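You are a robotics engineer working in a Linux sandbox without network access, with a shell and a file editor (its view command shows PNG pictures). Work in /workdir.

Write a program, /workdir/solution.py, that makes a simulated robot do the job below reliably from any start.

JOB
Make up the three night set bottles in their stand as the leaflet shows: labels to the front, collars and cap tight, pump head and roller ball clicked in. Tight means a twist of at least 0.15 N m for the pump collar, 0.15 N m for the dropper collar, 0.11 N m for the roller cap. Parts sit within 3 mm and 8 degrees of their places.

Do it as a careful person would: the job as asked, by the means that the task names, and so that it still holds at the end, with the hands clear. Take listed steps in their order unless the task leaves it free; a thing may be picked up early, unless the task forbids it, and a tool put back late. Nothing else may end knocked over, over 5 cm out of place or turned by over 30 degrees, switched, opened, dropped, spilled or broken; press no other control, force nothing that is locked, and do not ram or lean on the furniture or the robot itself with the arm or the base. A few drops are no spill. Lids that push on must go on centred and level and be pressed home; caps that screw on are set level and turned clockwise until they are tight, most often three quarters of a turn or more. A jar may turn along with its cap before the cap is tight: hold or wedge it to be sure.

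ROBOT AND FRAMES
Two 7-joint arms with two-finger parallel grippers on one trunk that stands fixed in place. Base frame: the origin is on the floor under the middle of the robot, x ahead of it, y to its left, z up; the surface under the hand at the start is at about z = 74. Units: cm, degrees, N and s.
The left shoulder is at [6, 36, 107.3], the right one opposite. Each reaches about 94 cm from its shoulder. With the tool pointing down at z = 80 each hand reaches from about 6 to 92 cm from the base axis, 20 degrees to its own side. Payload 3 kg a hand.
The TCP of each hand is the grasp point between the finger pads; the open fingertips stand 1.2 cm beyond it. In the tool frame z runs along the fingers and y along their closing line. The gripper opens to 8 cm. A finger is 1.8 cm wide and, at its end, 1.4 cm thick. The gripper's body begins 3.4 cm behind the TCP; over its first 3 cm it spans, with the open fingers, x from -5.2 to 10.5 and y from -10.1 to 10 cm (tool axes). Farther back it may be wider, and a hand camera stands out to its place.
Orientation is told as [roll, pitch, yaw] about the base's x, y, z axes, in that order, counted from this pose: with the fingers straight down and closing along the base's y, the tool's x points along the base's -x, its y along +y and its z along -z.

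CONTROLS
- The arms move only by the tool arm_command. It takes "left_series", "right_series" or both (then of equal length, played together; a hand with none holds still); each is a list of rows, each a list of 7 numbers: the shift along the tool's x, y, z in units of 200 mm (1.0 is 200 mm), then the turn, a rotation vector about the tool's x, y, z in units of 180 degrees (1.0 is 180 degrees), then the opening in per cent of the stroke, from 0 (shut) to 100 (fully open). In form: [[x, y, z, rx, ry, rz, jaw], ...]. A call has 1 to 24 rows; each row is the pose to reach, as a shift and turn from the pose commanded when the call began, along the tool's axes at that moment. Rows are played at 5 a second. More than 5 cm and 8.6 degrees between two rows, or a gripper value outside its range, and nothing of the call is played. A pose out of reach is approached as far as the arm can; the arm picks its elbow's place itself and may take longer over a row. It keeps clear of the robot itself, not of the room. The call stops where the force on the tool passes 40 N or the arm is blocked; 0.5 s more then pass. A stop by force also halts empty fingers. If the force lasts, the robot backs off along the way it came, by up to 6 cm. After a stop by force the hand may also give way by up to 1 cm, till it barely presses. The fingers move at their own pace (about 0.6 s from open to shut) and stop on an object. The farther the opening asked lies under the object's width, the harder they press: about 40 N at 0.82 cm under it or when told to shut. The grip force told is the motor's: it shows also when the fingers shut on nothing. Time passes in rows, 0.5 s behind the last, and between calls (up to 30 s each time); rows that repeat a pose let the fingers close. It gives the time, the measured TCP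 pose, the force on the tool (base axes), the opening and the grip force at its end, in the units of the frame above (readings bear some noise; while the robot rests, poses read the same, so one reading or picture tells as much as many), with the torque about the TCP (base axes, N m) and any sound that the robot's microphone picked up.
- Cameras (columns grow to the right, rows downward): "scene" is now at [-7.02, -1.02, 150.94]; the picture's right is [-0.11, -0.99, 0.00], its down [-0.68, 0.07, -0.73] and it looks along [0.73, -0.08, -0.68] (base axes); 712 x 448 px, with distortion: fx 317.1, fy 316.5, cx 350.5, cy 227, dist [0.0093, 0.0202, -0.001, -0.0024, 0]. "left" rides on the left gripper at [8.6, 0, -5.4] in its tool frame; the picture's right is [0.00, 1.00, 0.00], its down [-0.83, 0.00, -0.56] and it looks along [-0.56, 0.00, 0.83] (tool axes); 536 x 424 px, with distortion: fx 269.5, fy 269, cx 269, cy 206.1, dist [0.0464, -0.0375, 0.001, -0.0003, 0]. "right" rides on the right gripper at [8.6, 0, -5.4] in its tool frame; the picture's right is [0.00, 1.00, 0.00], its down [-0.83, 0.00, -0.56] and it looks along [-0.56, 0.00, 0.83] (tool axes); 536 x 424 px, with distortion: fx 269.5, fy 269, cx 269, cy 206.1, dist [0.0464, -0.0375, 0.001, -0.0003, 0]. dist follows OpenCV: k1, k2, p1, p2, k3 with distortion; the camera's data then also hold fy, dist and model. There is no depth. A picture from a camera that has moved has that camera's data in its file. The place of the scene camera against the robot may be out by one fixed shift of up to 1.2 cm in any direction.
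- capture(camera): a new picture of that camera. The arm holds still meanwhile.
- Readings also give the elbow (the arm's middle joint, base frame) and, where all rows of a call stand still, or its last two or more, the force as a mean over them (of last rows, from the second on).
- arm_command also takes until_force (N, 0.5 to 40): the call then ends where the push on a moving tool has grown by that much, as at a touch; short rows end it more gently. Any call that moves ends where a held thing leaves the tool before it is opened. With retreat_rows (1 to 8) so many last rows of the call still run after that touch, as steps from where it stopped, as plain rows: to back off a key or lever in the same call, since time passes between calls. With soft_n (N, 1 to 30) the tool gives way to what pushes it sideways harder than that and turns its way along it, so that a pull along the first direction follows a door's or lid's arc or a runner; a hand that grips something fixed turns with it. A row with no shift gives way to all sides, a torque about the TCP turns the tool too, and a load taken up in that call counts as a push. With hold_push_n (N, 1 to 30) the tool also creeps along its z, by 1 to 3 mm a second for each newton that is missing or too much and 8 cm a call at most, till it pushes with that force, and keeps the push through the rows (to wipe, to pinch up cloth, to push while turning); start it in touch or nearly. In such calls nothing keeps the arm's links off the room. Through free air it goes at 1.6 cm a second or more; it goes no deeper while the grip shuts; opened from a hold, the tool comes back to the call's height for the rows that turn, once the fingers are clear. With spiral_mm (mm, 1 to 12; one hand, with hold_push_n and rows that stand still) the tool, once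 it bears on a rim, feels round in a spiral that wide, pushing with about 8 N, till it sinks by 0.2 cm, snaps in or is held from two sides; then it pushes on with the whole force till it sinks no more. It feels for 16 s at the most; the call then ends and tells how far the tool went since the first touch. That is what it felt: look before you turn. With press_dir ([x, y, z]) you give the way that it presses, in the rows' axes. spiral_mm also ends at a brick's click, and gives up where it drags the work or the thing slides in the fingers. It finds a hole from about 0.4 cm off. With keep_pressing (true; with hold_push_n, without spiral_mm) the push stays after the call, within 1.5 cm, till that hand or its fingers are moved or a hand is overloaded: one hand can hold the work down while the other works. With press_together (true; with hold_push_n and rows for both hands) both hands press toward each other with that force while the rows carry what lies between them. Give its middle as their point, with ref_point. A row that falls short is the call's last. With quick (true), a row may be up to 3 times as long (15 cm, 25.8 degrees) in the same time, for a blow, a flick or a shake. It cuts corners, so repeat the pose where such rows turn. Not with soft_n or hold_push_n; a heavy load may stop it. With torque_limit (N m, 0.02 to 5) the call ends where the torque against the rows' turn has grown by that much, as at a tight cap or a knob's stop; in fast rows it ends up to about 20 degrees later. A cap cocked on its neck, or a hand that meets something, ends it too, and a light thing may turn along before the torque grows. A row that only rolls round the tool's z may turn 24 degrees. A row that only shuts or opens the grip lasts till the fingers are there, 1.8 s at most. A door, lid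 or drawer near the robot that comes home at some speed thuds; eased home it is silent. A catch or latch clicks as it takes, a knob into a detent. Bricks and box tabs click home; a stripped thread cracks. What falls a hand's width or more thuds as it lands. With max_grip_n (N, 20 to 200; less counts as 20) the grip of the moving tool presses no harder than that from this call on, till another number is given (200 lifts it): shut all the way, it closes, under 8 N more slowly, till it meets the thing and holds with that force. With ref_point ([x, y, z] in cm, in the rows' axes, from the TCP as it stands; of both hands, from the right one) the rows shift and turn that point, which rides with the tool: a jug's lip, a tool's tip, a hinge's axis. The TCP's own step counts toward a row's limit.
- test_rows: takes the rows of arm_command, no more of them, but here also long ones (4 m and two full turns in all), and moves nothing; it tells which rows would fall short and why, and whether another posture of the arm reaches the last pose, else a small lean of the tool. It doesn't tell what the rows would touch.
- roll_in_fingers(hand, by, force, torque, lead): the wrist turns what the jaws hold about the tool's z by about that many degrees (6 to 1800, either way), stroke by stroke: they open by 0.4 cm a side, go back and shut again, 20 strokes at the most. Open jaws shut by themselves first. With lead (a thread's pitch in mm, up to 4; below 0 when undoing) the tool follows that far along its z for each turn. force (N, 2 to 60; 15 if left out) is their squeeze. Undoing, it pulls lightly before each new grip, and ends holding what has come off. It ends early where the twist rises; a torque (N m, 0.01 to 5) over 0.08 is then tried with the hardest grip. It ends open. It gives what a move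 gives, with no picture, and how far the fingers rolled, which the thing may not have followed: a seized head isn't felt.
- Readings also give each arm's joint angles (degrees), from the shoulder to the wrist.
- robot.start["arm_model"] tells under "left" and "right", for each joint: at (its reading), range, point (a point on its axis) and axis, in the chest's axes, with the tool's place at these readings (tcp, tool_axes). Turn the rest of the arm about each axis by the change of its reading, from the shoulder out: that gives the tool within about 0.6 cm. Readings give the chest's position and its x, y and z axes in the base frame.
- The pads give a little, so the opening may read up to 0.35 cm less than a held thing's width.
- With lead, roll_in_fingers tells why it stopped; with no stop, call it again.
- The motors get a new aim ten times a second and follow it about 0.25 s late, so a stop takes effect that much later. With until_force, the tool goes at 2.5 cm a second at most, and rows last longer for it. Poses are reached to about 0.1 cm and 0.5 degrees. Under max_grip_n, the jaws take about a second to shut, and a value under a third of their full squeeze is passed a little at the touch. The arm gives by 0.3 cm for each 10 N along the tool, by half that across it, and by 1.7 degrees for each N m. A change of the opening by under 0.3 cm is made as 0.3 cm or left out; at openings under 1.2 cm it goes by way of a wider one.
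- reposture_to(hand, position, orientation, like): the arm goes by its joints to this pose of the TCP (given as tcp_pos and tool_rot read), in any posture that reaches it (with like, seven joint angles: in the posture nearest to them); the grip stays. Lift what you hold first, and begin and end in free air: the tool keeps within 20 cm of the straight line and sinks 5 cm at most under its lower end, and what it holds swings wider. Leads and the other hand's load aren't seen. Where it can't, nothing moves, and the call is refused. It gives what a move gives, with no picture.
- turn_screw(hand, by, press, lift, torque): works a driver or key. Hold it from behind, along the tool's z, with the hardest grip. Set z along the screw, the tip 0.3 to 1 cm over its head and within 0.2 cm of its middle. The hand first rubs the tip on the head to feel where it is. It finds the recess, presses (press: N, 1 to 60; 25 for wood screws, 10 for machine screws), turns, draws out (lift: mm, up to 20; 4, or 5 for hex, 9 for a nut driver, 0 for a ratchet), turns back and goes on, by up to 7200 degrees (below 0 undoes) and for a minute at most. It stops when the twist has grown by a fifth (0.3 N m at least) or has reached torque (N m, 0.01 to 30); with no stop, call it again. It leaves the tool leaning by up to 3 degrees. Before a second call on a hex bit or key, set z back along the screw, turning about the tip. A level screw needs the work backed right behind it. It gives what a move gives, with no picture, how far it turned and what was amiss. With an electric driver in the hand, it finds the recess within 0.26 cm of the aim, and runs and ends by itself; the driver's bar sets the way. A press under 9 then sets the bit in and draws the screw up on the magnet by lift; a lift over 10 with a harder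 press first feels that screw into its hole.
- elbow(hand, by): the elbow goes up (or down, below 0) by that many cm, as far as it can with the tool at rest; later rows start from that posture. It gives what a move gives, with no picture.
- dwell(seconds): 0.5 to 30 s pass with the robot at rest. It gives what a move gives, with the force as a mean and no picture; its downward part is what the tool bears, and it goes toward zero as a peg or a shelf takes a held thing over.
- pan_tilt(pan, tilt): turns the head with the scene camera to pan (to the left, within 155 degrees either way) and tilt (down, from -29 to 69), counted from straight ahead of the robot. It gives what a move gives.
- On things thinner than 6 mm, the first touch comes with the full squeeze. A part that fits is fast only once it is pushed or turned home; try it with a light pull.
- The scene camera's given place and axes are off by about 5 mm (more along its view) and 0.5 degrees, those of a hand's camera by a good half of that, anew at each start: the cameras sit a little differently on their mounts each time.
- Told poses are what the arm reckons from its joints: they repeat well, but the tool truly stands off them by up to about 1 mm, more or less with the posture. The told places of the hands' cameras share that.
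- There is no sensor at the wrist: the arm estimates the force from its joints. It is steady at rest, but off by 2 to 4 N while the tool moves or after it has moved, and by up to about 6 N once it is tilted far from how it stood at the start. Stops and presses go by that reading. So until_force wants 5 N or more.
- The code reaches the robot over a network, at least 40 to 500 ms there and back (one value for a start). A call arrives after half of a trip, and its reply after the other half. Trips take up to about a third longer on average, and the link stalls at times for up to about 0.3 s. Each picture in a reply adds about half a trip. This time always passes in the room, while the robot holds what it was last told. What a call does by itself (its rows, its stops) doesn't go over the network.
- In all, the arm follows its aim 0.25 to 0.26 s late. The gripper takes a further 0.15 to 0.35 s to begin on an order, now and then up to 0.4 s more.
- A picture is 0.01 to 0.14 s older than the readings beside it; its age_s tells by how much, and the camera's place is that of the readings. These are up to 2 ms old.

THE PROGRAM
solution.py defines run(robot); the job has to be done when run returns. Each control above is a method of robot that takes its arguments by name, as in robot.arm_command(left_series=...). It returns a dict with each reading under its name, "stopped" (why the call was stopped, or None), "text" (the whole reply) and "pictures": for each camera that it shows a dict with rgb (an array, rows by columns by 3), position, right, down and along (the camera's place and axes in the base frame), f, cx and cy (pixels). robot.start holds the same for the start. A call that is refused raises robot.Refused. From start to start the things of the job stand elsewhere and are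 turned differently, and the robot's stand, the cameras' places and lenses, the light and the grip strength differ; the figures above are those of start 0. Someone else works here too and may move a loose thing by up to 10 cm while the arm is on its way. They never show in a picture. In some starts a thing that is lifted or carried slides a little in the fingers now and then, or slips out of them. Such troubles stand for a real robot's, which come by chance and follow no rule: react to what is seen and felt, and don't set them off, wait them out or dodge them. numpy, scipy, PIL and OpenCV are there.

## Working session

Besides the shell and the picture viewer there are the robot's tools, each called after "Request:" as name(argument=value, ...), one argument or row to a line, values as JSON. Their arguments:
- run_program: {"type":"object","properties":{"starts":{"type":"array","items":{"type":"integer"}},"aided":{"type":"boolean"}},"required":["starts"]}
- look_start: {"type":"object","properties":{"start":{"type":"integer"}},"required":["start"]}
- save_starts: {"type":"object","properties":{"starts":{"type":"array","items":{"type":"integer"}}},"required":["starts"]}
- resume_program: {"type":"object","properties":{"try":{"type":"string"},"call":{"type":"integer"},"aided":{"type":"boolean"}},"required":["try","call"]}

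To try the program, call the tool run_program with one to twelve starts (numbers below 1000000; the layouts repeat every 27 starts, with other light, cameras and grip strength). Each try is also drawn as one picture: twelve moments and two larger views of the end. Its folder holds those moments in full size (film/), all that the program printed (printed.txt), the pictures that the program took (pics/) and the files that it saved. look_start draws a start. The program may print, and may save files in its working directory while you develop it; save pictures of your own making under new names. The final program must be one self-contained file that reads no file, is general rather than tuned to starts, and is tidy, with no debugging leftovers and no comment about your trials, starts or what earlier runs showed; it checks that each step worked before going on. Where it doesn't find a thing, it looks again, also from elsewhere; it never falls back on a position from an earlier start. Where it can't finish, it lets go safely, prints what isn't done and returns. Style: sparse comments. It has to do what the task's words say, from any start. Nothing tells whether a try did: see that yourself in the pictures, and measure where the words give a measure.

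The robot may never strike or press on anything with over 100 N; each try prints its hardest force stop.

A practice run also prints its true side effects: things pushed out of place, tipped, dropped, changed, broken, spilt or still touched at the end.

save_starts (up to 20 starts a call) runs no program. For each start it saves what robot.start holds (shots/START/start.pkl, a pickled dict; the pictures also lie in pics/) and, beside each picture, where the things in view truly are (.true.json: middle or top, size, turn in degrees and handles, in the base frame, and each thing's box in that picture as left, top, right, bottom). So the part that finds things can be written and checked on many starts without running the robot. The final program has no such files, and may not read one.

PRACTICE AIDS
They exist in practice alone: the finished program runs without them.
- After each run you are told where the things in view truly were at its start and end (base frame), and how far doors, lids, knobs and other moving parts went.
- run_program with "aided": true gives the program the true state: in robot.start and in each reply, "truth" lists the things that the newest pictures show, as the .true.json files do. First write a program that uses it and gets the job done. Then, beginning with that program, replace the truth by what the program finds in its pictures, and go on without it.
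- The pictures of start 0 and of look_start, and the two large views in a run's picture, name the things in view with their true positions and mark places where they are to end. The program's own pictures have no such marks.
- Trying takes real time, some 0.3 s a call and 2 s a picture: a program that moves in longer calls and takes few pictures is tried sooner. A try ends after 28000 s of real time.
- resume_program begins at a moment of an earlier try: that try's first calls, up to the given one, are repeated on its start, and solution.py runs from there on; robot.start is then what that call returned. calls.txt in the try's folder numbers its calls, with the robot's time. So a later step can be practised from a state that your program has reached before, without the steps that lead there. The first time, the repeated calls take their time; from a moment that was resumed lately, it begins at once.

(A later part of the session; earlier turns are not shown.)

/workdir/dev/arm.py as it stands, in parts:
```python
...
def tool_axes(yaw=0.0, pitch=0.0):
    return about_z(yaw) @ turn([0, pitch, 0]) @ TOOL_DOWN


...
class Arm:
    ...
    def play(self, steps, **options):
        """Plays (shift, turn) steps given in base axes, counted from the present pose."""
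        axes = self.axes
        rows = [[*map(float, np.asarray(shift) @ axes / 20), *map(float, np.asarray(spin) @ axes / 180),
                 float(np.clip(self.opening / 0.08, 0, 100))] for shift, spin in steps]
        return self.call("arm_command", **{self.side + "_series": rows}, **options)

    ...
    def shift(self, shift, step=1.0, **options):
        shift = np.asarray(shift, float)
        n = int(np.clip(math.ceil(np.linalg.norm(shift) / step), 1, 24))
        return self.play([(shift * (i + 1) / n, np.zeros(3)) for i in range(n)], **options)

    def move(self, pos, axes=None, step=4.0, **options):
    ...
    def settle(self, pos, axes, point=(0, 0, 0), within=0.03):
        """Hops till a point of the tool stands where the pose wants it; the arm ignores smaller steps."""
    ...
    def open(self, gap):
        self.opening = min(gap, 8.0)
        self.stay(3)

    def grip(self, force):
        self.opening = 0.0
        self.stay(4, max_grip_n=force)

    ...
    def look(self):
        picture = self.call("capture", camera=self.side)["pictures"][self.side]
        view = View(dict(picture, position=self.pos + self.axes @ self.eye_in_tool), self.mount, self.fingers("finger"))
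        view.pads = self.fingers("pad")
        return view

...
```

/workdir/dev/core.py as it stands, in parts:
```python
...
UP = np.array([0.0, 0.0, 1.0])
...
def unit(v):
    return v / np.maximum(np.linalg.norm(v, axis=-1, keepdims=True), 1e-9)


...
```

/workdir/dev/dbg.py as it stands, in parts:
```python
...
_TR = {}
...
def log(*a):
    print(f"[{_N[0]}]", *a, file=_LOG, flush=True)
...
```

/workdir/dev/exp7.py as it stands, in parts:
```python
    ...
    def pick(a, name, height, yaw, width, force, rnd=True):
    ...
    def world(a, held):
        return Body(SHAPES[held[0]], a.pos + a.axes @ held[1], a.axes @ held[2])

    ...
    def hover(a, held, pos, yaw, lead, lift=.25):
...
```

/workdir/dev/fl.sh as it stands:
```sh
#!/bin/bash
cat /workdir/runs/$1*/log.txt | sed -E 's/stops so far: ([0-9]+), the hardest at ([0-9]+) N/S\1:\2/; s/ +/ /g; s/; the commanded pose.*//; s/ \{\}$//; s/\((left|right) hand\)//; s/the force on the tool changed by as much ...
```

```bash
cd /workdir/dev; cat head6.py > exp7.py; cat >> exp7.py <<'EOF'
    a.opening = 8
    mouth = np.array([73.42, 10.57, 84.82])
    held = pick(a, "pump collar", 1.6, 0, 3.2, 60)
    held = hover(a, held, mouth, world(a, held).yaw + 75 - a.yaw, np.zeros(3))
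    def TT():
        a.look(); log("TRUE", a.pos, a.force, *[f"{n[:8]} {_TR[n]['centre']} {_TR[n]['foot_top_z']} y{_TR[n]['yaw']} t{_TR[n]['tilt']} |" for n in ("pump collar", "lotion bottle")])
    TT()
    for i in range(9):
        a.shift([0, 0, -.12]); TT()
    a.shift([0, 0, .6]); TT()
    a.shift([0, 0, .6]); TT()
    a.shift([0, 0, -1.2], .2); TT()
    for i in range(6):
        a.play([(np.zeros(3), UP * -2 * k) for k in range(1, 6)]); TT()
    a.shift([0, 0, .6]); TT()
    a.shift([0, 0, -.6]); TT()
    a.open(4.4); TT()
EOF
./build.sh core.py shapes.py arm.py calib.py dbg.py exp7.py
```

```text
(no output)
```

Request:
resume_program(
  try="011_start3",
  call=103,
  aided=true,
)

```text
start 3: the program ran to its end; ended at 216 s after 63 calls; force stops 0; side effects: none; picture: runs/039_start3/film.png
truly, at the start (base frame, cm): bottle stand middle [72.9, 4.2, 75.4], turned -94.0 degrees; lotion bottle middle [76.0, 34.5, 79.4], turned -76.0 degrees; serum bottle middle [77.2, -14.7, 78.4], turned -104.0 degrees; eye gel bottle middle [76.0, 24.0, 78.0], turned -102.0 degrees; pump stem middle [76.5, 41.0, 79.8], turned -90.0 degrees; dropper pipette middle [79.5, -31.5, 79.2], turned -84.0 degrees; pump collar middle [69.0, 37.0, 75.3], turned -90.0 degrees; pump head middle [69.2, 27.8, 75.3], turned -20.0 degrees; dropper collar middle [70.6, -18.9, 75.3], turned -84.0 degrees; roller ball middle [72.6, -32.3, 75.7], turned -84.0 degrees; roller cap middle [75.2, -24.5, 76.0], turned -84.0 degrees; left serum tray middle [73.0, 31.5, 78.2], turned -90.0 degrees; right serum tray middle [75.0, -22.5, 77.3], turned -84.0 degrees
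truly, at the end (base frame, cm): bottle stand middle [72.9, 4.2, 75.4], turned -94.0 degrees; lotion bottle middle [73.4, 10.6, 79.8], turned -95.0 degrees; serum bottle middle [72.9, 4.2, 78.8], turned -94.0 degrees; eye gel bottle middle [72.5, -1.8, 78.4], turned -94.0 degrees; dropper pipette middle [79.5, -31.5, 79.2], turned -84.0 degrees; pump collar middle [73.4, 10.6, 85.2], turned -83.0 degrees; pump head middle [69.2, 27.8, 75.3], turned -20.0 degrees; dropper collar middle [70.6, -18.9, 75.3], turned -84.0 degrees; roller ball middle [72.6, -32.3, 75.7], turned -84.0 degrees; roller cap middle [75.2, -24.5, 76.0], turned -84.0 degrees; left serum tray middle [73.0, 31.5, 78.2], turned -90.0 degrees; night set leaflet middle [105.0, 15.0, 87.3], turned -88.0 degrees; right serum tray middle [75.0, -22.5, 77.3], turned -84.0 degrees
```

```bash
cd /workdir; dev/fl.sh 039 260 | grep -E "TRUE|torque|heard|Err"
```

```text
[21] TRUE [73.41 10.53 86.74] [-2.1 0.2 2. ] pump col [73.4, 10.5, 85.9] [85.0, 86.9] y-22.0 t0 | lotion b [73.4, 10.6, 79.8] [74.8, 84.8] y-95.0 t0 |
[23] TRUE [73.41 10.54 86.62] [-1.1 -1.2 2.1] pump col [73.4, 10.5, 85.8] [84.9, 86.7] y-22.0 t0 | lotion b [73.4, 10.6, 79.8] [74.8, 84.8] y-95.0 t0 |
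[25] TRUE [73.41 10.54 86.48] [-1.2 -0.2 2.4] pump col [73.4, 10.5, 85.7] [84.8, 86.6] y-22.0 t0 | lotion b [73.4, 10.6, 79.8] [74.8, 84.8] y-95.0 t0 |
[27] TRUE [73.4 10.54 86.38] [-1.4 -0.1 2.9] pump col [73.4, 10.5, 85.6] [84.7, 86.5] y-22.0 t0 | lotion b [73.4, 10.6, 79.8] [74.8, 84.8] y-95.0 t0 |
[29] TRUE [73.39 10.52 86.25] [ 0.4 -0.2 2.7] pump col [73.4, 10.5, 85.5] [84.6, 86.4] y-22.0 t0 | lotion b [73.4, 10.6, 79.8] [74.8, 84.8] y-95.0 t0 |
[31] TRUE [73.41 10.55 86.13] [-0.8 -0.5 3.1] pump col [73.4, 10.5, 85.3] [84.4, 86.3] y-22.0 t0 | lotion b [73.4, 10.6, 79.8] [74.8, 84.8] y-95.0 t0 |
[33] TRUE [73.39 10.55 86.01] [-0.3 0.2 3. ] pump col [73.4, 10.5, 85.2] [84.3, 86.1] y-22.0 t0 | lotion b [73.4, 10.5, 79.8] [74.8, 84.8] y-94.0 t0 |
[35] TRUE [73.39 10.56 86. ] [-0.4 0. 4.6] pump col [73.4, 10.5, 85.2] [84.3, 86.1] y-22.0 t0 | lotion b [73.4, 10.5, 79.8] [74.8, 84.8] y-94.0 t0 |
[37] TRUE [73.39 10.56 86. ] [-0.4 0.2 6.4] pump col [73.4, 10.5, 85.2] [84.3, 86.1] y-22.0 t0 | lotion b [73.4, 10.5, 79.8] [74.8, 84.8] y-94.0 t0 |
[39] TRUE [73.41 10.56 85.99] [-1.5 0.8 9.9] pump col [73.4, 10.5, 85.2] [84.3, 86.1] y-22.0 t0 | lotion b [73.4, 10.5, 79.8] [74.8, 84.8] y-94.0 t0 |
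[41] TRUE [73.38 10.55 86.19] [-0.1 0.9 0.2] pump col [73.4, 10.5, 85.4] [84.5, 86.3] y-22.0 t0 | lotion b [73.4, 10.5, 80.0] [75.0, 85.0] y-94.0 t0 |
[43] TRUE [73.37 10.59 86.76] [ 0.9 -0.4 1.3] pump col [73.4, 10.5, 86.0] [85.1, 86.9] y-22.0 t0 | lotion b [73.4, 10.5, 80.6] [75.6, 85.6] y-94.0 t0 |
[45] TRUE [73.43 10.55 86. ] [-3. 1.2 8.2] pump col [73.4, 10.5, 85.2] [84.3, 86.1] y-22.0 t0 | lotion b [73.4, 10.5, 79.8] [74.8, 84.8] y-94.0 t0 |
[47] TRUE [73.47 10.55 85.99] [-2.4 0. 8.2] pump col [73.5, 10.5, 85.2] [84.3, 86.1] y-33.0 t0 | lotion b [73.4, 10.5, 79.8] [74.8, 84.8] y-95.0 t0 |
[49] TRUE [73.45 10.56 85.98] [-0.8 0.3 8.8] pump col [73.4, 10.5, 85.2] [84.3, 86.1] y-42.0 t0 | lotion b [73.4, 10.5, 79.8] [74.8, 84.8] y-95.0 t0 |
[51] TRUE [73.44 10.56 85.97] [-0.8 -0.4 5.6] pump col [73.4, 10.5, 85.2] [84.3, 86.1] y-52.0 t0 | lotion b [73.4, 10.5, 79.8] [74.8, 84.8] y-95.0 t0 |
[53] TRUE [73.47 10.54 85.96] [-2.9 0.1 6.9] pump col [73.5, 10.5, 85.2] [84.3, 86.1] y-63.0 t0 | lotion b [73.4, 10.5, 79.8] [74.8, 84.8] y-95.0 t0 |
[55] TRUE [73.43 10.55 85.95] [-2.1 -1.4 6.4] pump col [73.4, 10.5, 85.2] [84.3, 86.1] y-73.0 t0 | lotion b [73.4, 10.5, 79.8] [74.8, 84.8] y-95.0 t0 |
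[57] TRUE [73.45 10.57 85.94] [-1.3 -0.4 5.1] pump col [73.4, 10.5, 85.2] [84.3, 86.1] y-82.0 t0 | lotion b [73.4, 10.5, 79.8] [74.8, 84.8] y-95.0 t0 |
[59] TRUE [73.4 10.58 86.24] [-0.6 -1.4 -0.8] pump col [73.4, 10.6, 85.5] [84.6, 86.4] y-83.0 t0 | lotion b [73.4, 10.6, 80.1] [75.1, 85.1] y-95.0 t0 |
[61] TRUE [73.43 10.56 85.95] [-0.8 -0.6 6.4] pump col [73.4, 10.6, 85.2] [84.3, 86.1] y-83.0 t0 | lotion b [73.4, 10.6, 79.8] [74.8, 84.8] y-95.0 t0 |
[63] TRUE [73.43 10.57 85.96] [ 0.6 -1. 1.2] pump col [73.4, 10.6, 85.2] [84.3, 86.1] y-83.0 t0 | lotion b [73.4, 10.6, 79.8] [74.8, 84.8] y-95.0 t0 |
```

```bash
cd /workdir; for r in 024 028; do echo "=== $r"; awk '/def roll/{f=1} f' runs/${r}_start3/solution.py | tail -n +6 | cut -c1-220; grep -E "^\[[0-9]+\] [A-Z]" runs/${r}_start3/log.txt | grep -v TRUE | sed -E 's/ +/ /g' | cut -c1-200 | head -60; done
```

```text
=== 024
    a = L; sy = stand[a].yaw + 90; a.opening = 0
    a.shift([0, 0, .5]); a.settle(np.array([73.47, 10.55, 87.5]), a.axes); a.grip(60)
    A = tool_axes(sy); S = stand[a]; C = np.array([73.42, 10.55, 0]); Y = A[:, 1]
    b = placed["lotion bottle"]
    def see(tag):
        v = a.look(); b.pos = S.world((-6.4, 0, .8)); b.axes = S.axes.copy(); s2 = Body(S.shape, S.pos, S.axes)
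        fit(s2, [v], (.1, .1, 0), 0, .3, [b], reaches=(3, 2, 2, 1.5))
        sh = fit(b, [v], (.1, .1, 0), 2, 1, [S], pivot=(0, 0, 1), reaches=(4, 3, 2, 2, 1.5))
        t = _TR["pump stem"]
        log("PLAY", tag, "tcp", round((a.pos - C) @ Y, 2), "depth", round(84.8 + 9.32 - a.pos[2], 2), "mouth", round((b.world((0, 0, 10)) - C) @ Y, 3), "foot", round((b.pos - C) @ Y, 3), "stand", round((s2.pos - S.pos) @
    for depth in (6.3, 5.6, 4.5, 3, 2.2, 1.6, .8):
        P = C + UP * (84.8 + 9.32 - depth)
        a.move(P, A, 1); see((depth, 0))
        for sgn in (1, -1):
            for off in ((.15, .3) if depth > 5 else (.3, .45, .6)):
                a.move(P + Y * sgn * off, A); see((depth, sgn * off))
            a.move(P, A)
[5] PLAY (6.3, 0) tcp -0.01 depth 6.38 mouth -0.009 foot 0.014 stand 0.054 F [-0.4 0.6 -0.2] tilt 0 0
[7] PLAY (6.3, 0.15) tcp 0.16 depth 6.22 mouth 0.021 foot 0.014 stand 0.07 F [0.5 0.7 0.2] tilt 0 0
[9] PLAY (6.3, 0.3) tcp 0.25 depth 6.33 mouth 0.097 foot -0.001 stand 0.057 F [-0.5 -1.6 0.7] tilt 0 0
[12] PLAY (6.3, -0.15) tcp -0.18 depth 6.29 mouth -0.001 foot -0.016 stand 0.051 F [-0.4 0.6 0.7] tilt 0 0
[14] PLAY (6.3, -0.3) tcp -0.23 depth 6.31 mouth -0.063 foot 0.034 stand 0.083 F [-0.9 0.1 -1.6] tilt 0 0
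[17] PLAY (5.6, 0) tcp -0.01 depth 5.58 mouth 0.008 foot -0.017 stand 0.04 F [-0.5 -1.4 0.2] tilt 0 0
[19] PLAY (5.6, 0.15) tcp 0.19 depth 5.57 mouth -0.011 foot 0.013 stand 0.053 F [-0.4 -1.4 1.3] tilt 0 0
[21] PLAY (5.6, 0.3) tcp 0.33 depth 5.57 mouth 0.095 foot 0.007 stand 0.067 F [-0.6 -0.6 0.8] tilt 0 1
[24] PLAY (5.6, -0.15) tcp -0.16 depth 5.56 mouth -0.001 foot -0.02 stand 0.041 F [-0.7 -0.2 0.1] tilt 0 0
[26] PLAY (5.6, -0.3) tcp -0.35 depth 5.52 mouth -0.182 foot 0.019 stand 0.043 F [-0.2 0.8 1.8] tilt 0 1
[29] PLAY (4.5, 0) tcp -0.06 depth 4.5 mouth -0.007 foot 0.016 stand 0.053 F [-1. 0.6 -1.2] tilt 0 0
[31] PLAY (4.5, 0.3) tcp 0.31 depth 4.44 mouth 0.045 foot -0.005 stand 0.077 F [ 0.1 0.4 -0.5] tilt 0 0
[33] PLAY (4.5, 0.45) tcp 0.44 depth 4.6 mouth 0.202 foot -0.0 stand 0.044 F [-1.6 2.1 1.1] tilt 0 1
[35] PLAY (4.5, 0.6) tcp 0.58 depth 4.45 mouth 0.189 foot 0.051 stand 0.034 F [-1.2 -0.7 0.4] tilt 1 2
[38] PLAY (4.5, -0.3) tcp -0.23 depth 4.5 mouth 0.0 foot 0.036 stand 0.06 F [-1.8 -0.4 1.2] tilt 0 0
[40] PLAY (4.5, -0.45) tcp -0.51 depth 4.48 mouth -0.222 foot 0.035 stand 0.061 F [-1. 0.9 1.1] tilt 0 1
[42] PLAY (4.5, -0.6) tcp -0.62 depth 4.5 mouth -0.022 foot 0.113 stand 0.049 F [-1. 1. 0.1] tilt 0 4
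[45] PLAY (3, 0) tcp 0.03 depth 3.01 mouth 0.072 foot 0.055 stand 0.038 F [-1.3 -1.2 -0.3] tilt 0 0
[47] PLAY (3, 0.3) tcp 0.22 depth 3.02 mouth 0.037 foot 0.032 stand 0.047 F [-1.7 -1.2 0.7] tilt 0 0
[49] PLAY (3, 0.45) tcp 0.47 depth 2.95 mouth 0.181 foot 0.03 stand 0.045 F [-1. -0.3 1. ] tilt 0 1
[51] PLAY (3, 0.6) tcp 0.6 depth 3.02 mouth -0.04 foot -0.051 stand 0.047 F [-0.4 0.1 0.8] tilt 0 3
[54] PLAY (3, -0.3) tcp -0.25 depth 3.0 mouth 0.027 foot -0.005 stand 0.065 F [-0.6 2.5 -1.2] tilt 0 0
[56] PLAY (3, -0.45) tcp -0.54 depth 3.02 mouth -0.208 foot -0.012 stand 0.017 F [-1.6 -0.9 0.6] tilt 0 1
[58] PLAY (3, -0.6) tcp -0.57 depth 2.93 mouth 0.105 foot -0.078 stand 0.07 F [-0.1 1.6 2.8] tilt 0 3
[61] PLAY (2.2, 0) tcp -0.04 depth 2.17 mouth 0.046 foot 0.041 stand 0.049 F [-1.6 -0.8 -0.2] tilt 0 0
[63] PLAY (2.2, 0.3) tcp 0.24 depth 2.19 mouth 0.047 foot 0.046 stand 0.065 F [-0.8 -0.4 0.2] tilt 0 0
[65] PLAY (2.2, 0.45) tcp 0.45 depth 2.17 mouth 0.181 foot 0.006 stand 0.037 F [-2.4 1.3 1.3] tilt 0 1
[67] PLAY (2.2, 0.6) tcp 0.62 depth 2.22 mouth -0.079 foot -0.035 stand 0.071 F [-3.1 1.7 0.9] tilt 0 2
[70] PLAY (2.2, -0.3) tcp -0.25 depth 2.22 mouth 0.005 foot -0.001 stand 0.05 F [-0.2 -0.8 2.3] tilt 0 0
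[72] PLAY (2.2, -0.45) tcp -0.46 depth 2.25 mouth -0.199 foot 0.026 stand 0.062 F [ 0.4 -0.4 1.1] tilt 0 1
[74] PLAY (2.2, -0.6) tcp -0.63 depth 2.17 mouth -0.289 foot 0.022 stand 0.035 F [-2.1 0.9 3.1] tilt 0 2
[77] PLAY (1.6, 0) tcp 0.05 depth 1.61 mouth -0.023 foot -0.004 stand 0.017 F [1.2 0.1 0.3] tilt 0 0
[79] PLAY (1.6, 0.3) tcp 0.33 depth 1.56 mouth 0.03 foot 0.018 stand 0.076 F [-0.1 -0.5 0.9] tilt 0 0
[81] PLAY (1.6, 0.45) tcp 0.41 depth 1.64 mouth 0.01 foot 0.004 stand 0.057 F [-1.5 -1.5 1. ] tilt 0 0
[83] PLAY (1.6, 0.6) tcp 0.67 depth 1.57 mouth 0.004 foot -0.001 stand 0.055 F [-0.6 -0.4 1.3] tilt 1 0
[86] PLAY (1.6, -0.3) tcp -0.26 depth 1.65 mouth 0.006 foot -0.019 stand 0.027 F [0.1 0.5 0.9] tilt 0 0
[88] PLAY (1.6, -0.45) tcp -0.44 depth 1.51 mouth 0.014 foot 0.022 stand 0.041 F [ 0.8 -0.7 0.7] tilt 0 0
[90] PLAY (1.6, -0.6) tcp -0.6 depth 1.66 mouth -0.146 foot 0.009 stand 0.01 F [-0.1 -1. 0.9] tilt 1 1
[93] PLAY (0.8, 0) tcp -0.0 depth 0.84 mouth 0.013 foot 0.009 stand 0.071 F [-1.4 -0.3 1.5] tilt 0 0
[95] PLAY (0.8, 0.3) tcp 0.32 depth 0.78 mouth 0.028 foot 0.026 stand 0.04 F [-0.4 0.3 1.2] tilt 0 0
[97] PLAY (0.8, 0.45) tcp 0.36 depth 0.82 mouth 0.0 foot -0.001 stand 0.05 F [-1.5 0.1 2.4] tilt 1 0
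[99] PLAY (0.8, 0.6) tcp 0.6 depth 0.79 mouth 0.038 foot 0.003 stand 0.028 F [-0.6 -1.6 1.9] tilt 0 0
[102] PLAY (0.8, -0.3) tcp -0.26 depth 0.81 mouth 0.027 foot -0.002 stand 0.049 F [-1.1 0.8 0.1] tilt 0 0
[104] PLAY (0.8, -0.45) tcp -0.45 depth 0.7 mouth 0.038 foot 0.013 stand 0.048 F [-0.9 -1.7 -0.5] tilt 0 0
[106] PLAY (0.8, -0.6) tcp -0.58 depth 0.89 mouth -0.104 foot 0.0 stand 0.024 F [-0.6 -0.3 0.1] tilt 0 1
=== 028
    a = L; sy = stand[a].yaw + 90; a.opening = 0
    a.shift([0, 0, .5]); a.settle(np.array([73.47, 10.55, 87.5]), a.axes); a.grip(60)
    A = tool_axes(sy); S = stand[a]
    def see(name, C, D, tag):
        at, half, sh, neck, bore, H, _ = BOTTLES[name]; b = placed[name]
        v = a.look(); b.pos = S.world((at, 0, .8)); b.axes = S.axes.copy()
        ax = np.cross(UP, D)
        snap(b, [v], (0, 0, 0), .05, [ax * k for k in np.arange(-4, 4.1, .5)], [S], pivot=(0, 0, .5))
        sh = fit(b, [v], (.05, .05, 0), 3, 1, [S], pivot=(0, 0, 1), reaches=(3, 2, 2, 1.5))
        t = _TR["pump stem"]
        log("PLAY", name[:3], tag, "tcp %.2f" % ((a.pos - C) @ D), "depth %.2f" % (74.8 + H + 9.32 - a.pos[2]), "mouth %.3f" % ((b.world((0, 0, H)) - C) @ D), "foot %.3f" % ((b.pos - C) @ D), "F", a.force[2], "tilt", t["
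    def probe(name, C, D, depth, offs):
        P = C + UP * (74.8 + BOTTLES[name][5] + 9.32 - depth)
        def go(p): s = p - a.pos; a.play([(s + UP * .25, np.zeros(3)), (s, np.zeros(3))])
        a.move(P, A, 1)
        for sgn in (1, -1):
            for off in offs: go(P + D * sgn * off); see(name, C, D, (depth, sgn * off))
            go(P)
    C = np.array([73.42, 10.55, 0]); Y = A[:, 1]
    for depth in (6.82, 6.7, 6.55, 6.3, 5.9, 5.5): probe("lotion bottle", C, Y, depth, (.15, .27))
    for depth in (1.7, 1.85, 2.0): probe("lotion bottle", C, Y, depth, (.47,))
    a.move(a.pos, tool_axes(sy + 45)); A = tool_axes(sy + 45)
    probe("lotion bottle", C, A[:, 1], 2.6, (.35, .45, .55))
    a.move(a.pos, tool_axes(sy - 45)); A = tool_axes(sy - 45)
    probe("lotion bottle", C, A[:, 1], 2.6, (.35, .45, .55))
    A = tool_axes(sy); a.move([*C[:2], 96], A, 1)
    C = S.world((0, 0, 0)); C[2] = 0; a.move([*C[:2], 96], A); a.move([*C[:2], 93], A); a.settle(C + UP * 92.6, A)
    for depth in (.8, 2.2, 3, 4.4): probe("serum bottle", C, Y, depth, (.35, .5))
    for depth in (6, 7.3): probe("serum bottle", C, Y, depth, (.1, .2))
[6] PLAY lot (6.82, 0.15) tcp 0.11 depth 6.80 mouth 0.036 foot 0.005 F 1.2 tilt 0 0 0.66
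[8] PLAY lot (6.82, 0.27) tcp 0.31 depth 6.79 mouth 0.307 foot -0.011 F 2.1 tilt 0 2 0.63
[11] PLAY lot (6.82, -0.15) tcp -0.20 depth 6.81 mouth -0.286 foot 0.041 F 1.0 tilt 0 2 0.63
[13] PLAY lot (6.82, -0.27) tcp -0.21 depth 6.81 mouth -0.292 foot 0.057 F 0.9 tilt 0 2 0.65
[17] PLAY lot (6.7, 0.15) tcp 0.21 depth 6.70 mouth 0.090 foot 0.028 F 2.6 tilt 0 0 0.64
[19] PLAY lot (6.7, 0.27) tcp 0.25 depth 6.65 mouth 0.139 foot 0.025 F 0.0 tilt 0 0 0.67
[22] PLAY lot (6.7, -0.15) tcp -0.17 depth 6.65 mouth -0.146 foot 0.016 F 2.6 tilt 0 1 0.64
[24] PLAY lot (6.7, -0.27) tcp -0.23 depth 6.73 mouth -0.288 foot 0.025 F 0.5 tilt 0 2 0.64
[28] PLAY lot (6.55, 0.15) tcp 0.11 depth 6.56 mouth 0.004 foot 0.003 F 2.2 tilt 0 0 0.64
[30] PLAY lot (6.55, 0.27) tcp 0.26 depth 6.51 mouth 0.078 foot 0.004 F 0.9 tilt 0 0 0.67
[33] PLAY lot (6.55, -0.15) tcp -0.14 depth 6.57 mouth -0.180 foot 0.024 F 0.5 tilt 0 1 0.65
[35] PLAY lot (6.55, -0.27) tcp -0.26 depth 6.56 mouth -0.317 foot 0.023 F 0.6 tilt 0 2 0.63
[39] PLAY lot (6.3, 0.15) tcp 0.16 depth 6.30 mouth 0.060 foot 0.026 F 1.2 tilt 0 0 0.68
[41] PLAY lot (6.3, 0.27) tcp 0.26 depth 6.25 mouth 0.121 foot 0.029 F 1.0 tilt 0 1 0.65
[44] PLAY lot (6.3, -0.15) tcp -0.14 depth 6.32 mouth 0.058 foot 0.021 F 0.3 tilt 0 0 0.64
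[46] PLAY lot (6.3, -0.27) tcp -0.28 depth 6.27 mouth -0.115 foot 0.019 F 1.7 tilt 0 1 0.66
[50] PLAY lot (5.9, 0.15) tcp 0.22 depth 5.94 mouth 0.011 foot 0.018 F 1.2 tilt 0 0 0.66
[52] PLAY lot (5.9, 0.27) tcp 0.19 depth 5.88 mouth 0.004 foot 0.005 F 2.6 tilt 0 0 0.63
[55] PLAY lot (5.9, -0.15) tcp -0.18 depth 5.88 mouth -0.005 foot 0.008 F 3.0 tilt 0 0 0.67
[57] PLAY lot (5.9, -0.27) tcp -0.30 depth 5.89 mouth -0.175 foot 0.014 F 1.2 tilt 0 1 0.65
[61] PLAY lot (5.5, 0.15) tcp 0.14 depth 5.46 mouth -0.011 foot 0.012 F 2.1 tilt 0 0 0.65
[63] PLAY lot (5.5, 0.27) tcp 0.28 depth 5.48 mouth 0.055 foot 0.014 F 1.5 tilt 0 0 0.57
[66] PLAY lot (5.5, -0.15) tcp -0.13 depth 5.46 mouth -0.033 foot 0.022 F 0.8 tilt 0 0 0.63
[68] PLAY lot (5.5, -0.27) tcp -0.31 depth 5.55 mouth -0.186 foot 0.035 F 0.4 tilt 0 1 0.64
[72] PLAY lot (1.7, 0.47) tcp 0.47 depth 1.74 mouth 0.001 foot 0.022 F 1.9 tilt 0 0 0.61
[75] PLAY lot (1.7, -0.47) tcp -0.44 depth 1.67 mouth 0.008 foot 0.013 F 2.9 tilt 0 0 0.63
[79] PLAY lot (1.85, 0.47) tcp 0.53 depth 1.82 mouth 0.002 foot -0.002 F 0.5 tilt 0 0 0.66
[82] PLAY lot (1.85, -0.47) tcp -0.46 depth 1.68 mouth -0.002 foot -0.011 F 4.3 tilt 0 0 0.59
[86] PLAY lot (2.0, 0.47) tcp 0.50 depth 2.02 mouth 0.009 foot 0.010 F 0.5 tilt 0 0 0.71
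[89] PLAY lot (2.0, -0.47) tcp -0.45 depth 2.04 mouth -0.067 foot -0.006 F 1.4 tilt 0 1 0.59
[94] PLAY lot (2.6, 0.35) tcp 0.30 depth 2.55 mouth 0.034 foot 0.032 F 2.0 tilt 0 0 0.53
[96] PLAY lot (2.6, 0.45) tcp 0.43 depth 2.63 mouth 0.047 foot 0.030 F 0.6 tilt 0 0 0.56
[98] PLAY lot (2.6, 0.55) tcp 0.58 depth 2.55 mouth 0.234 foot 0.022 F -0.5 tilt 0 1 0.55
[101] PLAY lot (2.6, -0.35) tcp -0.31 depth 2.66 mouth 0.044 foot 0.045 F 1.0 tilt 0 0 0.47
[103] PLAY lot (2.6, -0.45) tcp -0.46 depth 2.57 mouth -0.046 foot 0.046 F 1.2 tilt 0 1 0.47
[105] PLAY lot (2.6, -0.55) tcp -0.56 depth 2.62 mouth -0.186 foot 0.049 F 2.9 tilt 0 1 0.49
[110] PLAY lot (2.6, 0.35) tcp 0.39 depth 2.59 mouth -0.042 foot -0.014 F 1.8 tilt 0 0 0.55
[112] PLAY lot (2.6, 0.45) tcp 0.38 depth 2.59 mouth -0.025 foot -0.019 F 1.7 tilt 0 0 0.54
[114] PLAY lot (2.6, 0.55) tcp 0.55 depth 2.57 mouth 0.148 foot -0.015 F 1.5 tilt 0 1 0.47
[117] PLAY lot (2.6, -0.35) tcp -0.34 depth 2.59 mouth -0.160 foot -0.009 F 1.2 tilt 0 1 0.5
[119] PLAY lot (2.6, -0.45) tcp -0.49 depth 2.63 mouth -0.355 foot -0.004 F 2.6 tilt 0 3 0.53
[121] PLAY lot (2.6, -0.55) tcp -0.52 depth 2.61 mouth -0.348 foot 0.014 F 2.2 tilt 0 2 0.51
[134] PLAY ser (0.8, 0.35) tcp 0.38 depth 0.83 mouth -0.030 foot 0.002 F 2.7 tilt 0 0 0.68
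[136] PLAY ser (0.8, 0.5) tcp 0.50 depth 0.79 mouth 0.085 foot -0.006 F 1.2 tilt 0 1 0.62
[139] PLAY ser (0.8, -0.35) tcp -0.32 depth 0.78 mouth 0.022 foot -0.019 F 0.2 tilt 0 0 0.63
[141] PLAY ser (0.8, -0.5) tcp -0.46 depth 0.81 mouth -0.054 foot -0.002 F -1.4 tilt 0 1 0.64
[145] PLAY ser (2.2, 0.35) tcp 0.40 depth 2.25 mouth -0.004 foot 0.006 F -0.7 tilt 0 0 0.66
[147] PLAY ser (2.2, 0.5) tcp 0.52 depth 2.16 mouth 0.151 foot -0.018 F 1.2 tilt 0 1 0.62
[150] PLAY ser (2.2, -0.35) tcp -0.37 depth 2.21 mouth 0.036 foot -0.015 F -0.5 tilt 0 0 0.65
[152] PLAY ser (2.2, -0.5) tcp -0.50 depth 2.17 mouth -0.088 foot -0.011 F 0.3 tilt 0 1 0.56
[156] PLAY ser (3, 0.35) tcp 0.38 depth 2.96 mouth 0.041 foot -0.000 F 1.0 tilt 0 0 0.66
[158] PLAY ser (3, 0.5) tcp 0.46 depth 3.04 mouth 0.059 foot -0.003 F 0.1 tilt 0 0 0.62
[161] PLAY ser (3, -0.35) tcp -0.37 depth 2.95 mouth 0.056 foot -0.001 F 0.4 tilt 0 0 0.65
[163] PLAY ser (3, -0.5) tcp -0.51 depth 3.02 mouth -0.097 foot -0.004 F 1.0 tilt 0 1 0.64
[167] PLAY ser (4.4, 0.35) tcp 0.37 depth 4.34 mouth 0.074 foot 0.004 F 2.0 tilt 1 0 0.55
[169] PLAY ser (4.4, 0.5) tcp 0.49 depth 4.41 mouth 0.088 foot -0.005 F 1.7 tilt 1 0 0.61
[172] PLAY ser (4.4, -0.35) tcp -0.33 depth 4.39 mouth 0.043 foot 0.003 F 1.2 tilt 1 0 0.63
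[174] PLAY ser (4.4, -0.5) tcp -0.49 depth 4.45 mouth -0.139 foot 0.009 F 0.6 tilt 1 2 0.56
[178] PLAY ser (6, 0.1) tcp 0.12 depth 5.99 mouth 0.134 foot 0.006 F 2.2 tilt 0 0 0.65
[180] PLAY ser (6, 0.2) tcp 0.17 depth 6.01 mouth 0.185 foot -0.004 F 0.6 tilt 0 1 0.64
```

```bash
cd /workdir; python3 -c "
import cv2,numpy as np
def c(n,x0,y0,x1,y1,s): 
    im=cv2.imread(f'runs/004_start22/{n}.png')[y0:y1,x0:x1]
    return cv2.resize((255*(im/255.)**.9).astype(np.uint8),None,fx=s,fy=s,interpolation=cv2.INTER_LANCZOS4)
a=c('l86_2',20,90,536,250,2.6); b=c('l93_2',20,100,536,310,2.6)
cv2.imwrite('m.png',np.vstack([a,b]))"
```

```text
(no output)
```

View /workdir/m.png

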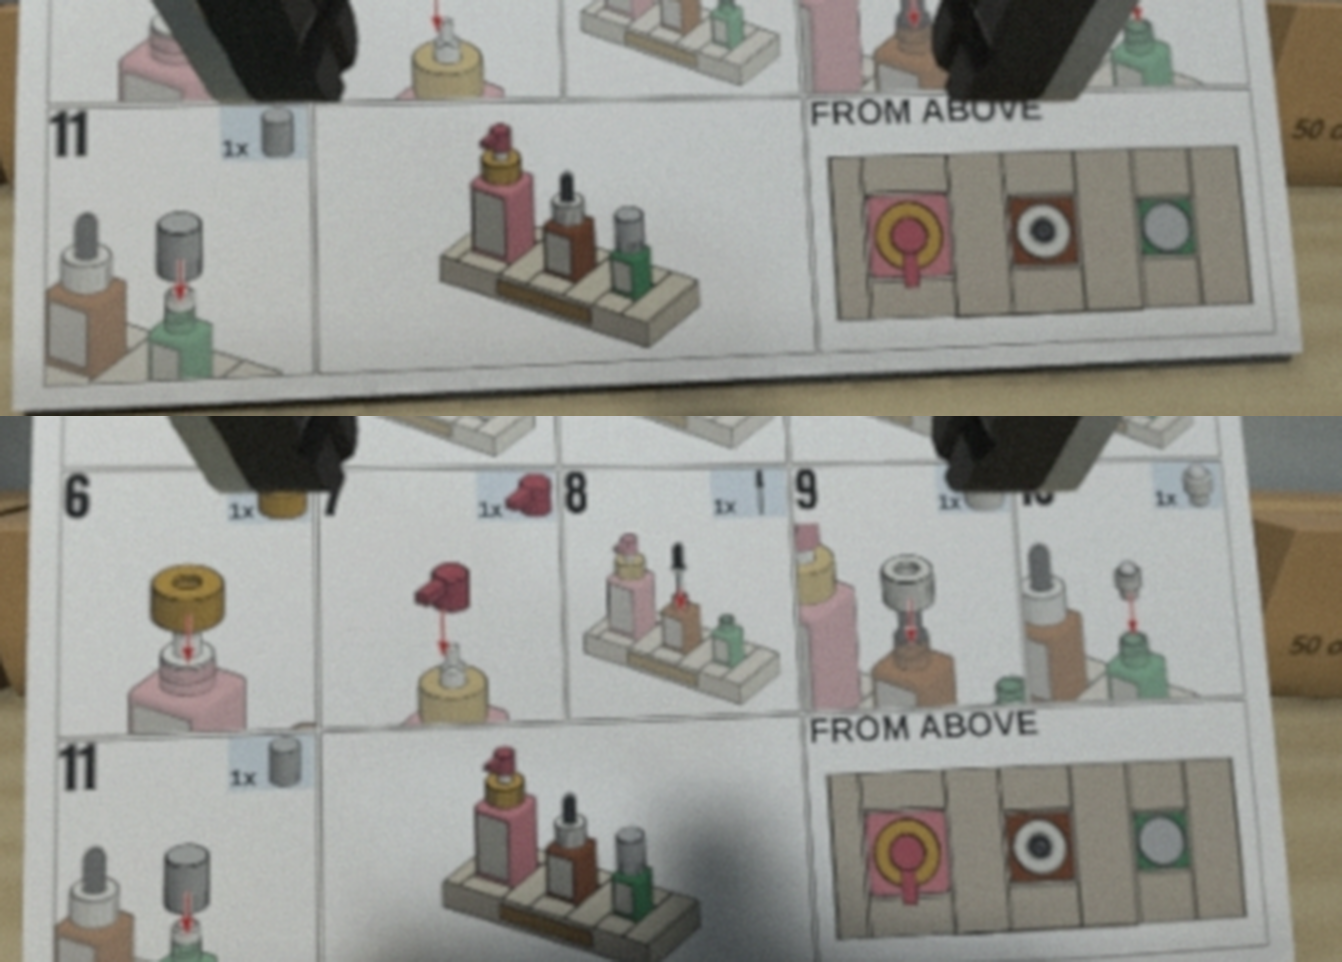

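```bash
cd /workdir/dev; cat head6.py > exp7.py; cat >> exp7.py <<'EOF'
    def TT(tag):
        a.look(); log("TRUE", tag, a.pos, a.force, *[f"{n[:8]} {_TR[n]['centre']} {_TR[n]['foot_top_z']} y{_TR[n]['yaw']} t{_TR[n]['tilt']} |" for n in ("pump collar", "lotion bottle")])
    a.grip(60)
    z = 86.26
    for i in range(14):
        a.shift([0, 0, z - a.pos[2]], .15); TT("low")
        a.shift([0, 0, .5], .25); a.look()
        if _TR["lotion bottle"]["foot_top_z"][0] > 74.9: TT("CAUGHT"); break
        z -= .02
    a.shift([0, 0, -.5]); TT("end")
EOF
./build.sh core.py shapes.py arm.py calib.py dbg.py exp7.py
```

```text
(no output)
```

Request:
resume_program(
  try="039_start3",
  call=124,
  aided=true,
)

```text
start 3: the program ran to its end; ended at 223 s after 52 calls; force stops 0; side effects: lotion collar is still touched; picture: runs/040_start3/film.png
truly, at the start (base frame, cm): bottle stand middle [72.9, 4.2, 75.4], turned -94.0 degrees; lotion bottle middle [76.0, 34.5, 79.4], turned -76.0 degrees; serum bottle middle [77.2, -14.7, 78.4], turned -104.0 degrees; eye gel bottle middle [76.0, 24.0, 78.0], turned -102.0 degrees; pump stem middle [76.5, 41.0, 79.8], turned -90.0 degrees; dropper pipette middle [79.5, -31.5, 79.2], turned -84.0 degrees; pump collar middle [69.0, 37.0, 75.3], turned -90.0 degrees; pump head middle [69.2, 27.8, 75.3], turned -20.0 degrees; dropper collar middle [70.6, -18.9, 75.3], turned -84.0 degrees; roller ball middle [72.6, -32.3, 75.7], turned -84.0 degrees; roller cap middle [75.2, -24.5, 76.0], turned -84.0 degrees; left serum tray middle [73.0, 31.5, 78.2], turned -90.0 degrees; right serum tray middle [75.0, -22.5, 77.3], turned -84.0 degrees
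truly, at the end (base frame, cm): bottle stand middle [72.9, 4.2, 75.4], turned -94.0 degrees; lotion bottle middle [73.4, 10.5, 79.8], turned -94.0 degrees; serum bottle middle [72.9, 4.2, 78.8], turned -94.0 degrees; eye gel bottle middle [72.5, -1.8, 78.4], turned -94.0 degrees; dropper pipette middle [79.5, -31.5, 79.2], turned -84.0 degrees; pump collar middle [73.4, 10.5, 85.3], turned -15.0 degrees; pump head middle [69.2, 27.8, 75.3], turned -20.0 degrees; dropper collar middle [70.6, -18.9, 75.3], turned -84.0 degrees; roller ball middle [72.6, -32.3, 75.7], turned -84.0 degrees; roller cap middle [75.2, -24.5, 76.0], turned -84.0 degrees; left serum tray middle [73.0, 31.5, 78.2], turned -90.0 degrees; night set leaflet middle [105.0, 15.0, 87.3], turned -88.0 degrees; right serum tray middle [75.0, -22.5, 77.3], turned -84.0 degrees
```

```bash
cd /workdir; dev/fl.sh 040 260 | grep -E "TRUE|torque|heard|Err"
```

```text
[3] TRUE low [73.35 10.59 86.29] [-0.2 -0.1 1.2] pump col [73.4, 10.6, 85.5] [84.6, 86.4] y-15.0 t0 | lotion b [73.4, 10.6, 79.8] [74.8, 84.8] y-95.0 t0 |
[7] TRUE low [73.36 10.59 86.23] [ 0.8 -0.9 1.3] pump col [73.4, 10.6, 85.5] [84.6, 86.4] y-15.0 t0 | lotion b [73.4, 10.6, 79.8] [74.8, 84.8] y-95.0 t0 |
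[11] TRUE low [73.45 10.57 86.18] [0.1 1.1 1.1] pump col [73.5, 10.5, 85.4] [84.5, 86.3] y-15.0 t0 | lotion b [73.4, 10.5, 79.8] [74.8, 84.8] y-94.0 t0 |
[15] TRUE low [73.36 10.55 86.2 ] [ 0.5 -0.6 1. ] pump col [73.4, 10.5, 85.4] [84.5, 86.3] y-15.0 t0 | lotion b [73.4, 10.5, 79.8] [74.8, 84.8] y-94.0 t0 |
[19] TRUE low [73.43 10.56 86.22] [ 0.1 -1.1 0.4] pump col [73.4, 10.5, 85.4] [84.5, 86.4] y-15.0 t0 | lotion b [73.4, 10.5, 79.8] [74.8, 84.8] y-94.0 t0 |
[23] TRUE low [73.43 10.53 86.19] [0.1 0.3 3. ] pump col [73.4, 10.5, 85.4] [84.5, 86.3] y-15.0 t0 | lotion b [73.4, 10.5, 79.8] [74.8, 84.8] y-94.0 t0 |
[27] TRUE low [73.44 10.52 86.14] [-1.9 0.6 1.7] pump col [73.4, 10.5, 85.4] [84.4, 86.3] y-15.0 t0 | lotion b [73.4, 10.5, 79.8] [74.8, 84.8] y-94.0 t0 |
[31] TRUE low [73.43 10.61 86.19] [-1.4 0.9 2.5] pump col [73.4, 10.5, 85.4] [84.5, 86.3] y-15.0 t0 | lotion b [73.4, 10.5, 79.8] [74.8, 84.8] y-94.0 t0 |
[35] TRUE low [73.43 10.52 86.12] [-0.7 0.5 3.2] pump col [73.4, 10.5, 85.4] [84.5, 86.3] y-15.0 t0 | lotion b [73.4, 10.5, 79.8] [74.8, 84.8] y-94.0 t0 |
[39] TRUE low [73.43 10.55 86.14] [-1.2 1. 3.2] pump col [73.4, 10.5, 85.4] [84.5, 86.3] y-15.0 t0 | lotion b [73.4, 10.5, 79.8] [74.8, 84.8] y-94.0 t0 |
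[43] TRUE low [73.42 10.53 86.09] [-2.1 0.5 1.2] pump col [73.4, 10.5, 85.3] [84.4, 86.2] y-15.0 t0 | lotion b [73.4, 10.5, 79.8] [74.8, 84.8] y-94.0 t0 |
[47] TRUE low [73.42 10.56 86.02] [-1.9 -0.9 1.9] pump col [73.4, 10.5, 85.2] [84.3, 86.2] y-15.0 t0 | lotion b [73.4, 10.6, 79.8] [74.8, 84.8] y-94.0 t0 |
[50] TRUE CAUGHT [73.39 10.58 86.45] [ 1.4 -0.7 -1.2] pump col [73.4, 10.5, 85.7] [84.8, 86.6] y-15.0 t0 | lotion b [73.4, 10.6, 80.3] [75.3, 85.3] y-94.0 t0 |
[52] TRUE end [73.39 10.56 86.03] [-1.2 -0.8 2.1] pump col [73.4, 10.5, 85.3] [84.4, 86.2] y-15.0 t0 | lotion b [73.4, 10.5, 79.8] [74.8, 84.9] y-94.0 t0 |
```

```bash
cd /workdir/dev; cat head6.py > exp7.py; cat >> exp7.py <<'EOF'
    A = tool_axes(-4); P = np.array([73.44, 10.57, 87.5])
    a.open(4.4); a.shift([0, 0, 3]); a.move(P + UP * 2.5, A); a.open(1.5); a.move(P + UP * .5, A, 1)
    for d, quick in ((2, 0), (3.5, 0), (4.8, 0), (4.8, 0), (6.5, 1), (8, 1)):
        a.move(P + UP * .5, A); a.settle(P + UP * .2, A, within=.05)
        a.shift([0, 0, -.6], .1, until_force=5); z = a.pos[2]
        a.shift(D * 1.7, .5); TT()
        r = a.shift(unit(D) * d, 20, **({"quick": True} if quick else {}))
        a.move(P + UP * 1, A); TT()
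        if _TR["pump collar"]["centre"][2] < 85.29 or any(f"at {n} N" in r["text"] for n in range(78, 200)): break
    a.shift([0, 0, 5]); TT()
EOF
./build.sh core.py shapes.py arm.py calib.py dbg.py exp7.py
```

```text
(no output)
```

Request:
resume_program(
  try="019_start3",
  call=165,
  aided=true,
)

```text
start 3: the program ran to its end; ended at 303 s after 57 calls; force stops 7, the hardest at 57 N; side effects: none; picture: runs/041_start3/film.png
truly, at the start (base frame, cm): bottle stand middle [72.9, 4.2, 75.4], turned -94.0 degrees; lotion bottle middle [76.0, 34.5, 79.4], turned -76.0 degrees; serum bottle middle [77.2, -14.7, 78.4], turned -104.0 degrees; eye gel bottle middle [76.0, 24.0, 78.0], turned -102.0 degrees; pump stem middle [76.5, 41.0, 79.8], turned -90.0 degrees; dropper pipette middle [79.5, -31.5, 79.2], turned -84.0 degrees; pump collar middle [69.0, 37.0, 75.3], turned -90.0 degrees; pump head middle [69.2, 27.8, 75.3], turned -20.0 degrees; dropper collar middle [70.6, -18.9, 75.3], turned -84.0 degrees; roller ball middle [72.6, -32.3, 75.7], turned -84.0 degrees; roller cap middle [75.2, -24.5, 76.0], turned -84.0 degrees; left serum tray middle [73.0, 31.5, 78.2], turned -90.0 degrees; right serum tray middle [75.0, -22.5, 77.3], turned -84.0 degrees
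truly, at the end (base frame, cm): bottle stand middle [72.9, 4.2, 75.4], turned -94.0 degrees; lotion bottle middle [73.4, 10.5, 79.8], turned -94.0 degrees; serum bottle middle [72.9, 4.2, 78.8], turned -94.0 degrees; eye gel bottle middle [72.5, -1.8, 78.4], turned -94.0 degrees; pump stem middle [73.5, 10.5, 83.1], turned -54.0 degrees; dropper pipette middle [79.5, -31.5, 79.2], turned -84.0 degrees; pump collar middle [73.4, 10.5, 85.4], turned -22.0 degrees; pump head middle [69.2, 27.8, 75.3], turned -20.0 degrees; dropper collar middle [70.6, -18.9, 75.3], turned -84.0 degrees; roller ball middle [72.6, -32.3, 75.7], turned -84.0 degrees; roller cap middle [75.2, -24.5, 76.0], turned -84.0 degrees; left serum tray middle [73.0, 31.5, 78.2], turned -90.0 degrees; night set leaflet middle [105.0, 15.0, 87.3], turned -88.0 degrees; right serum tray middle [75.0, -22.5, 77.3], turned -84.0 degrees
```

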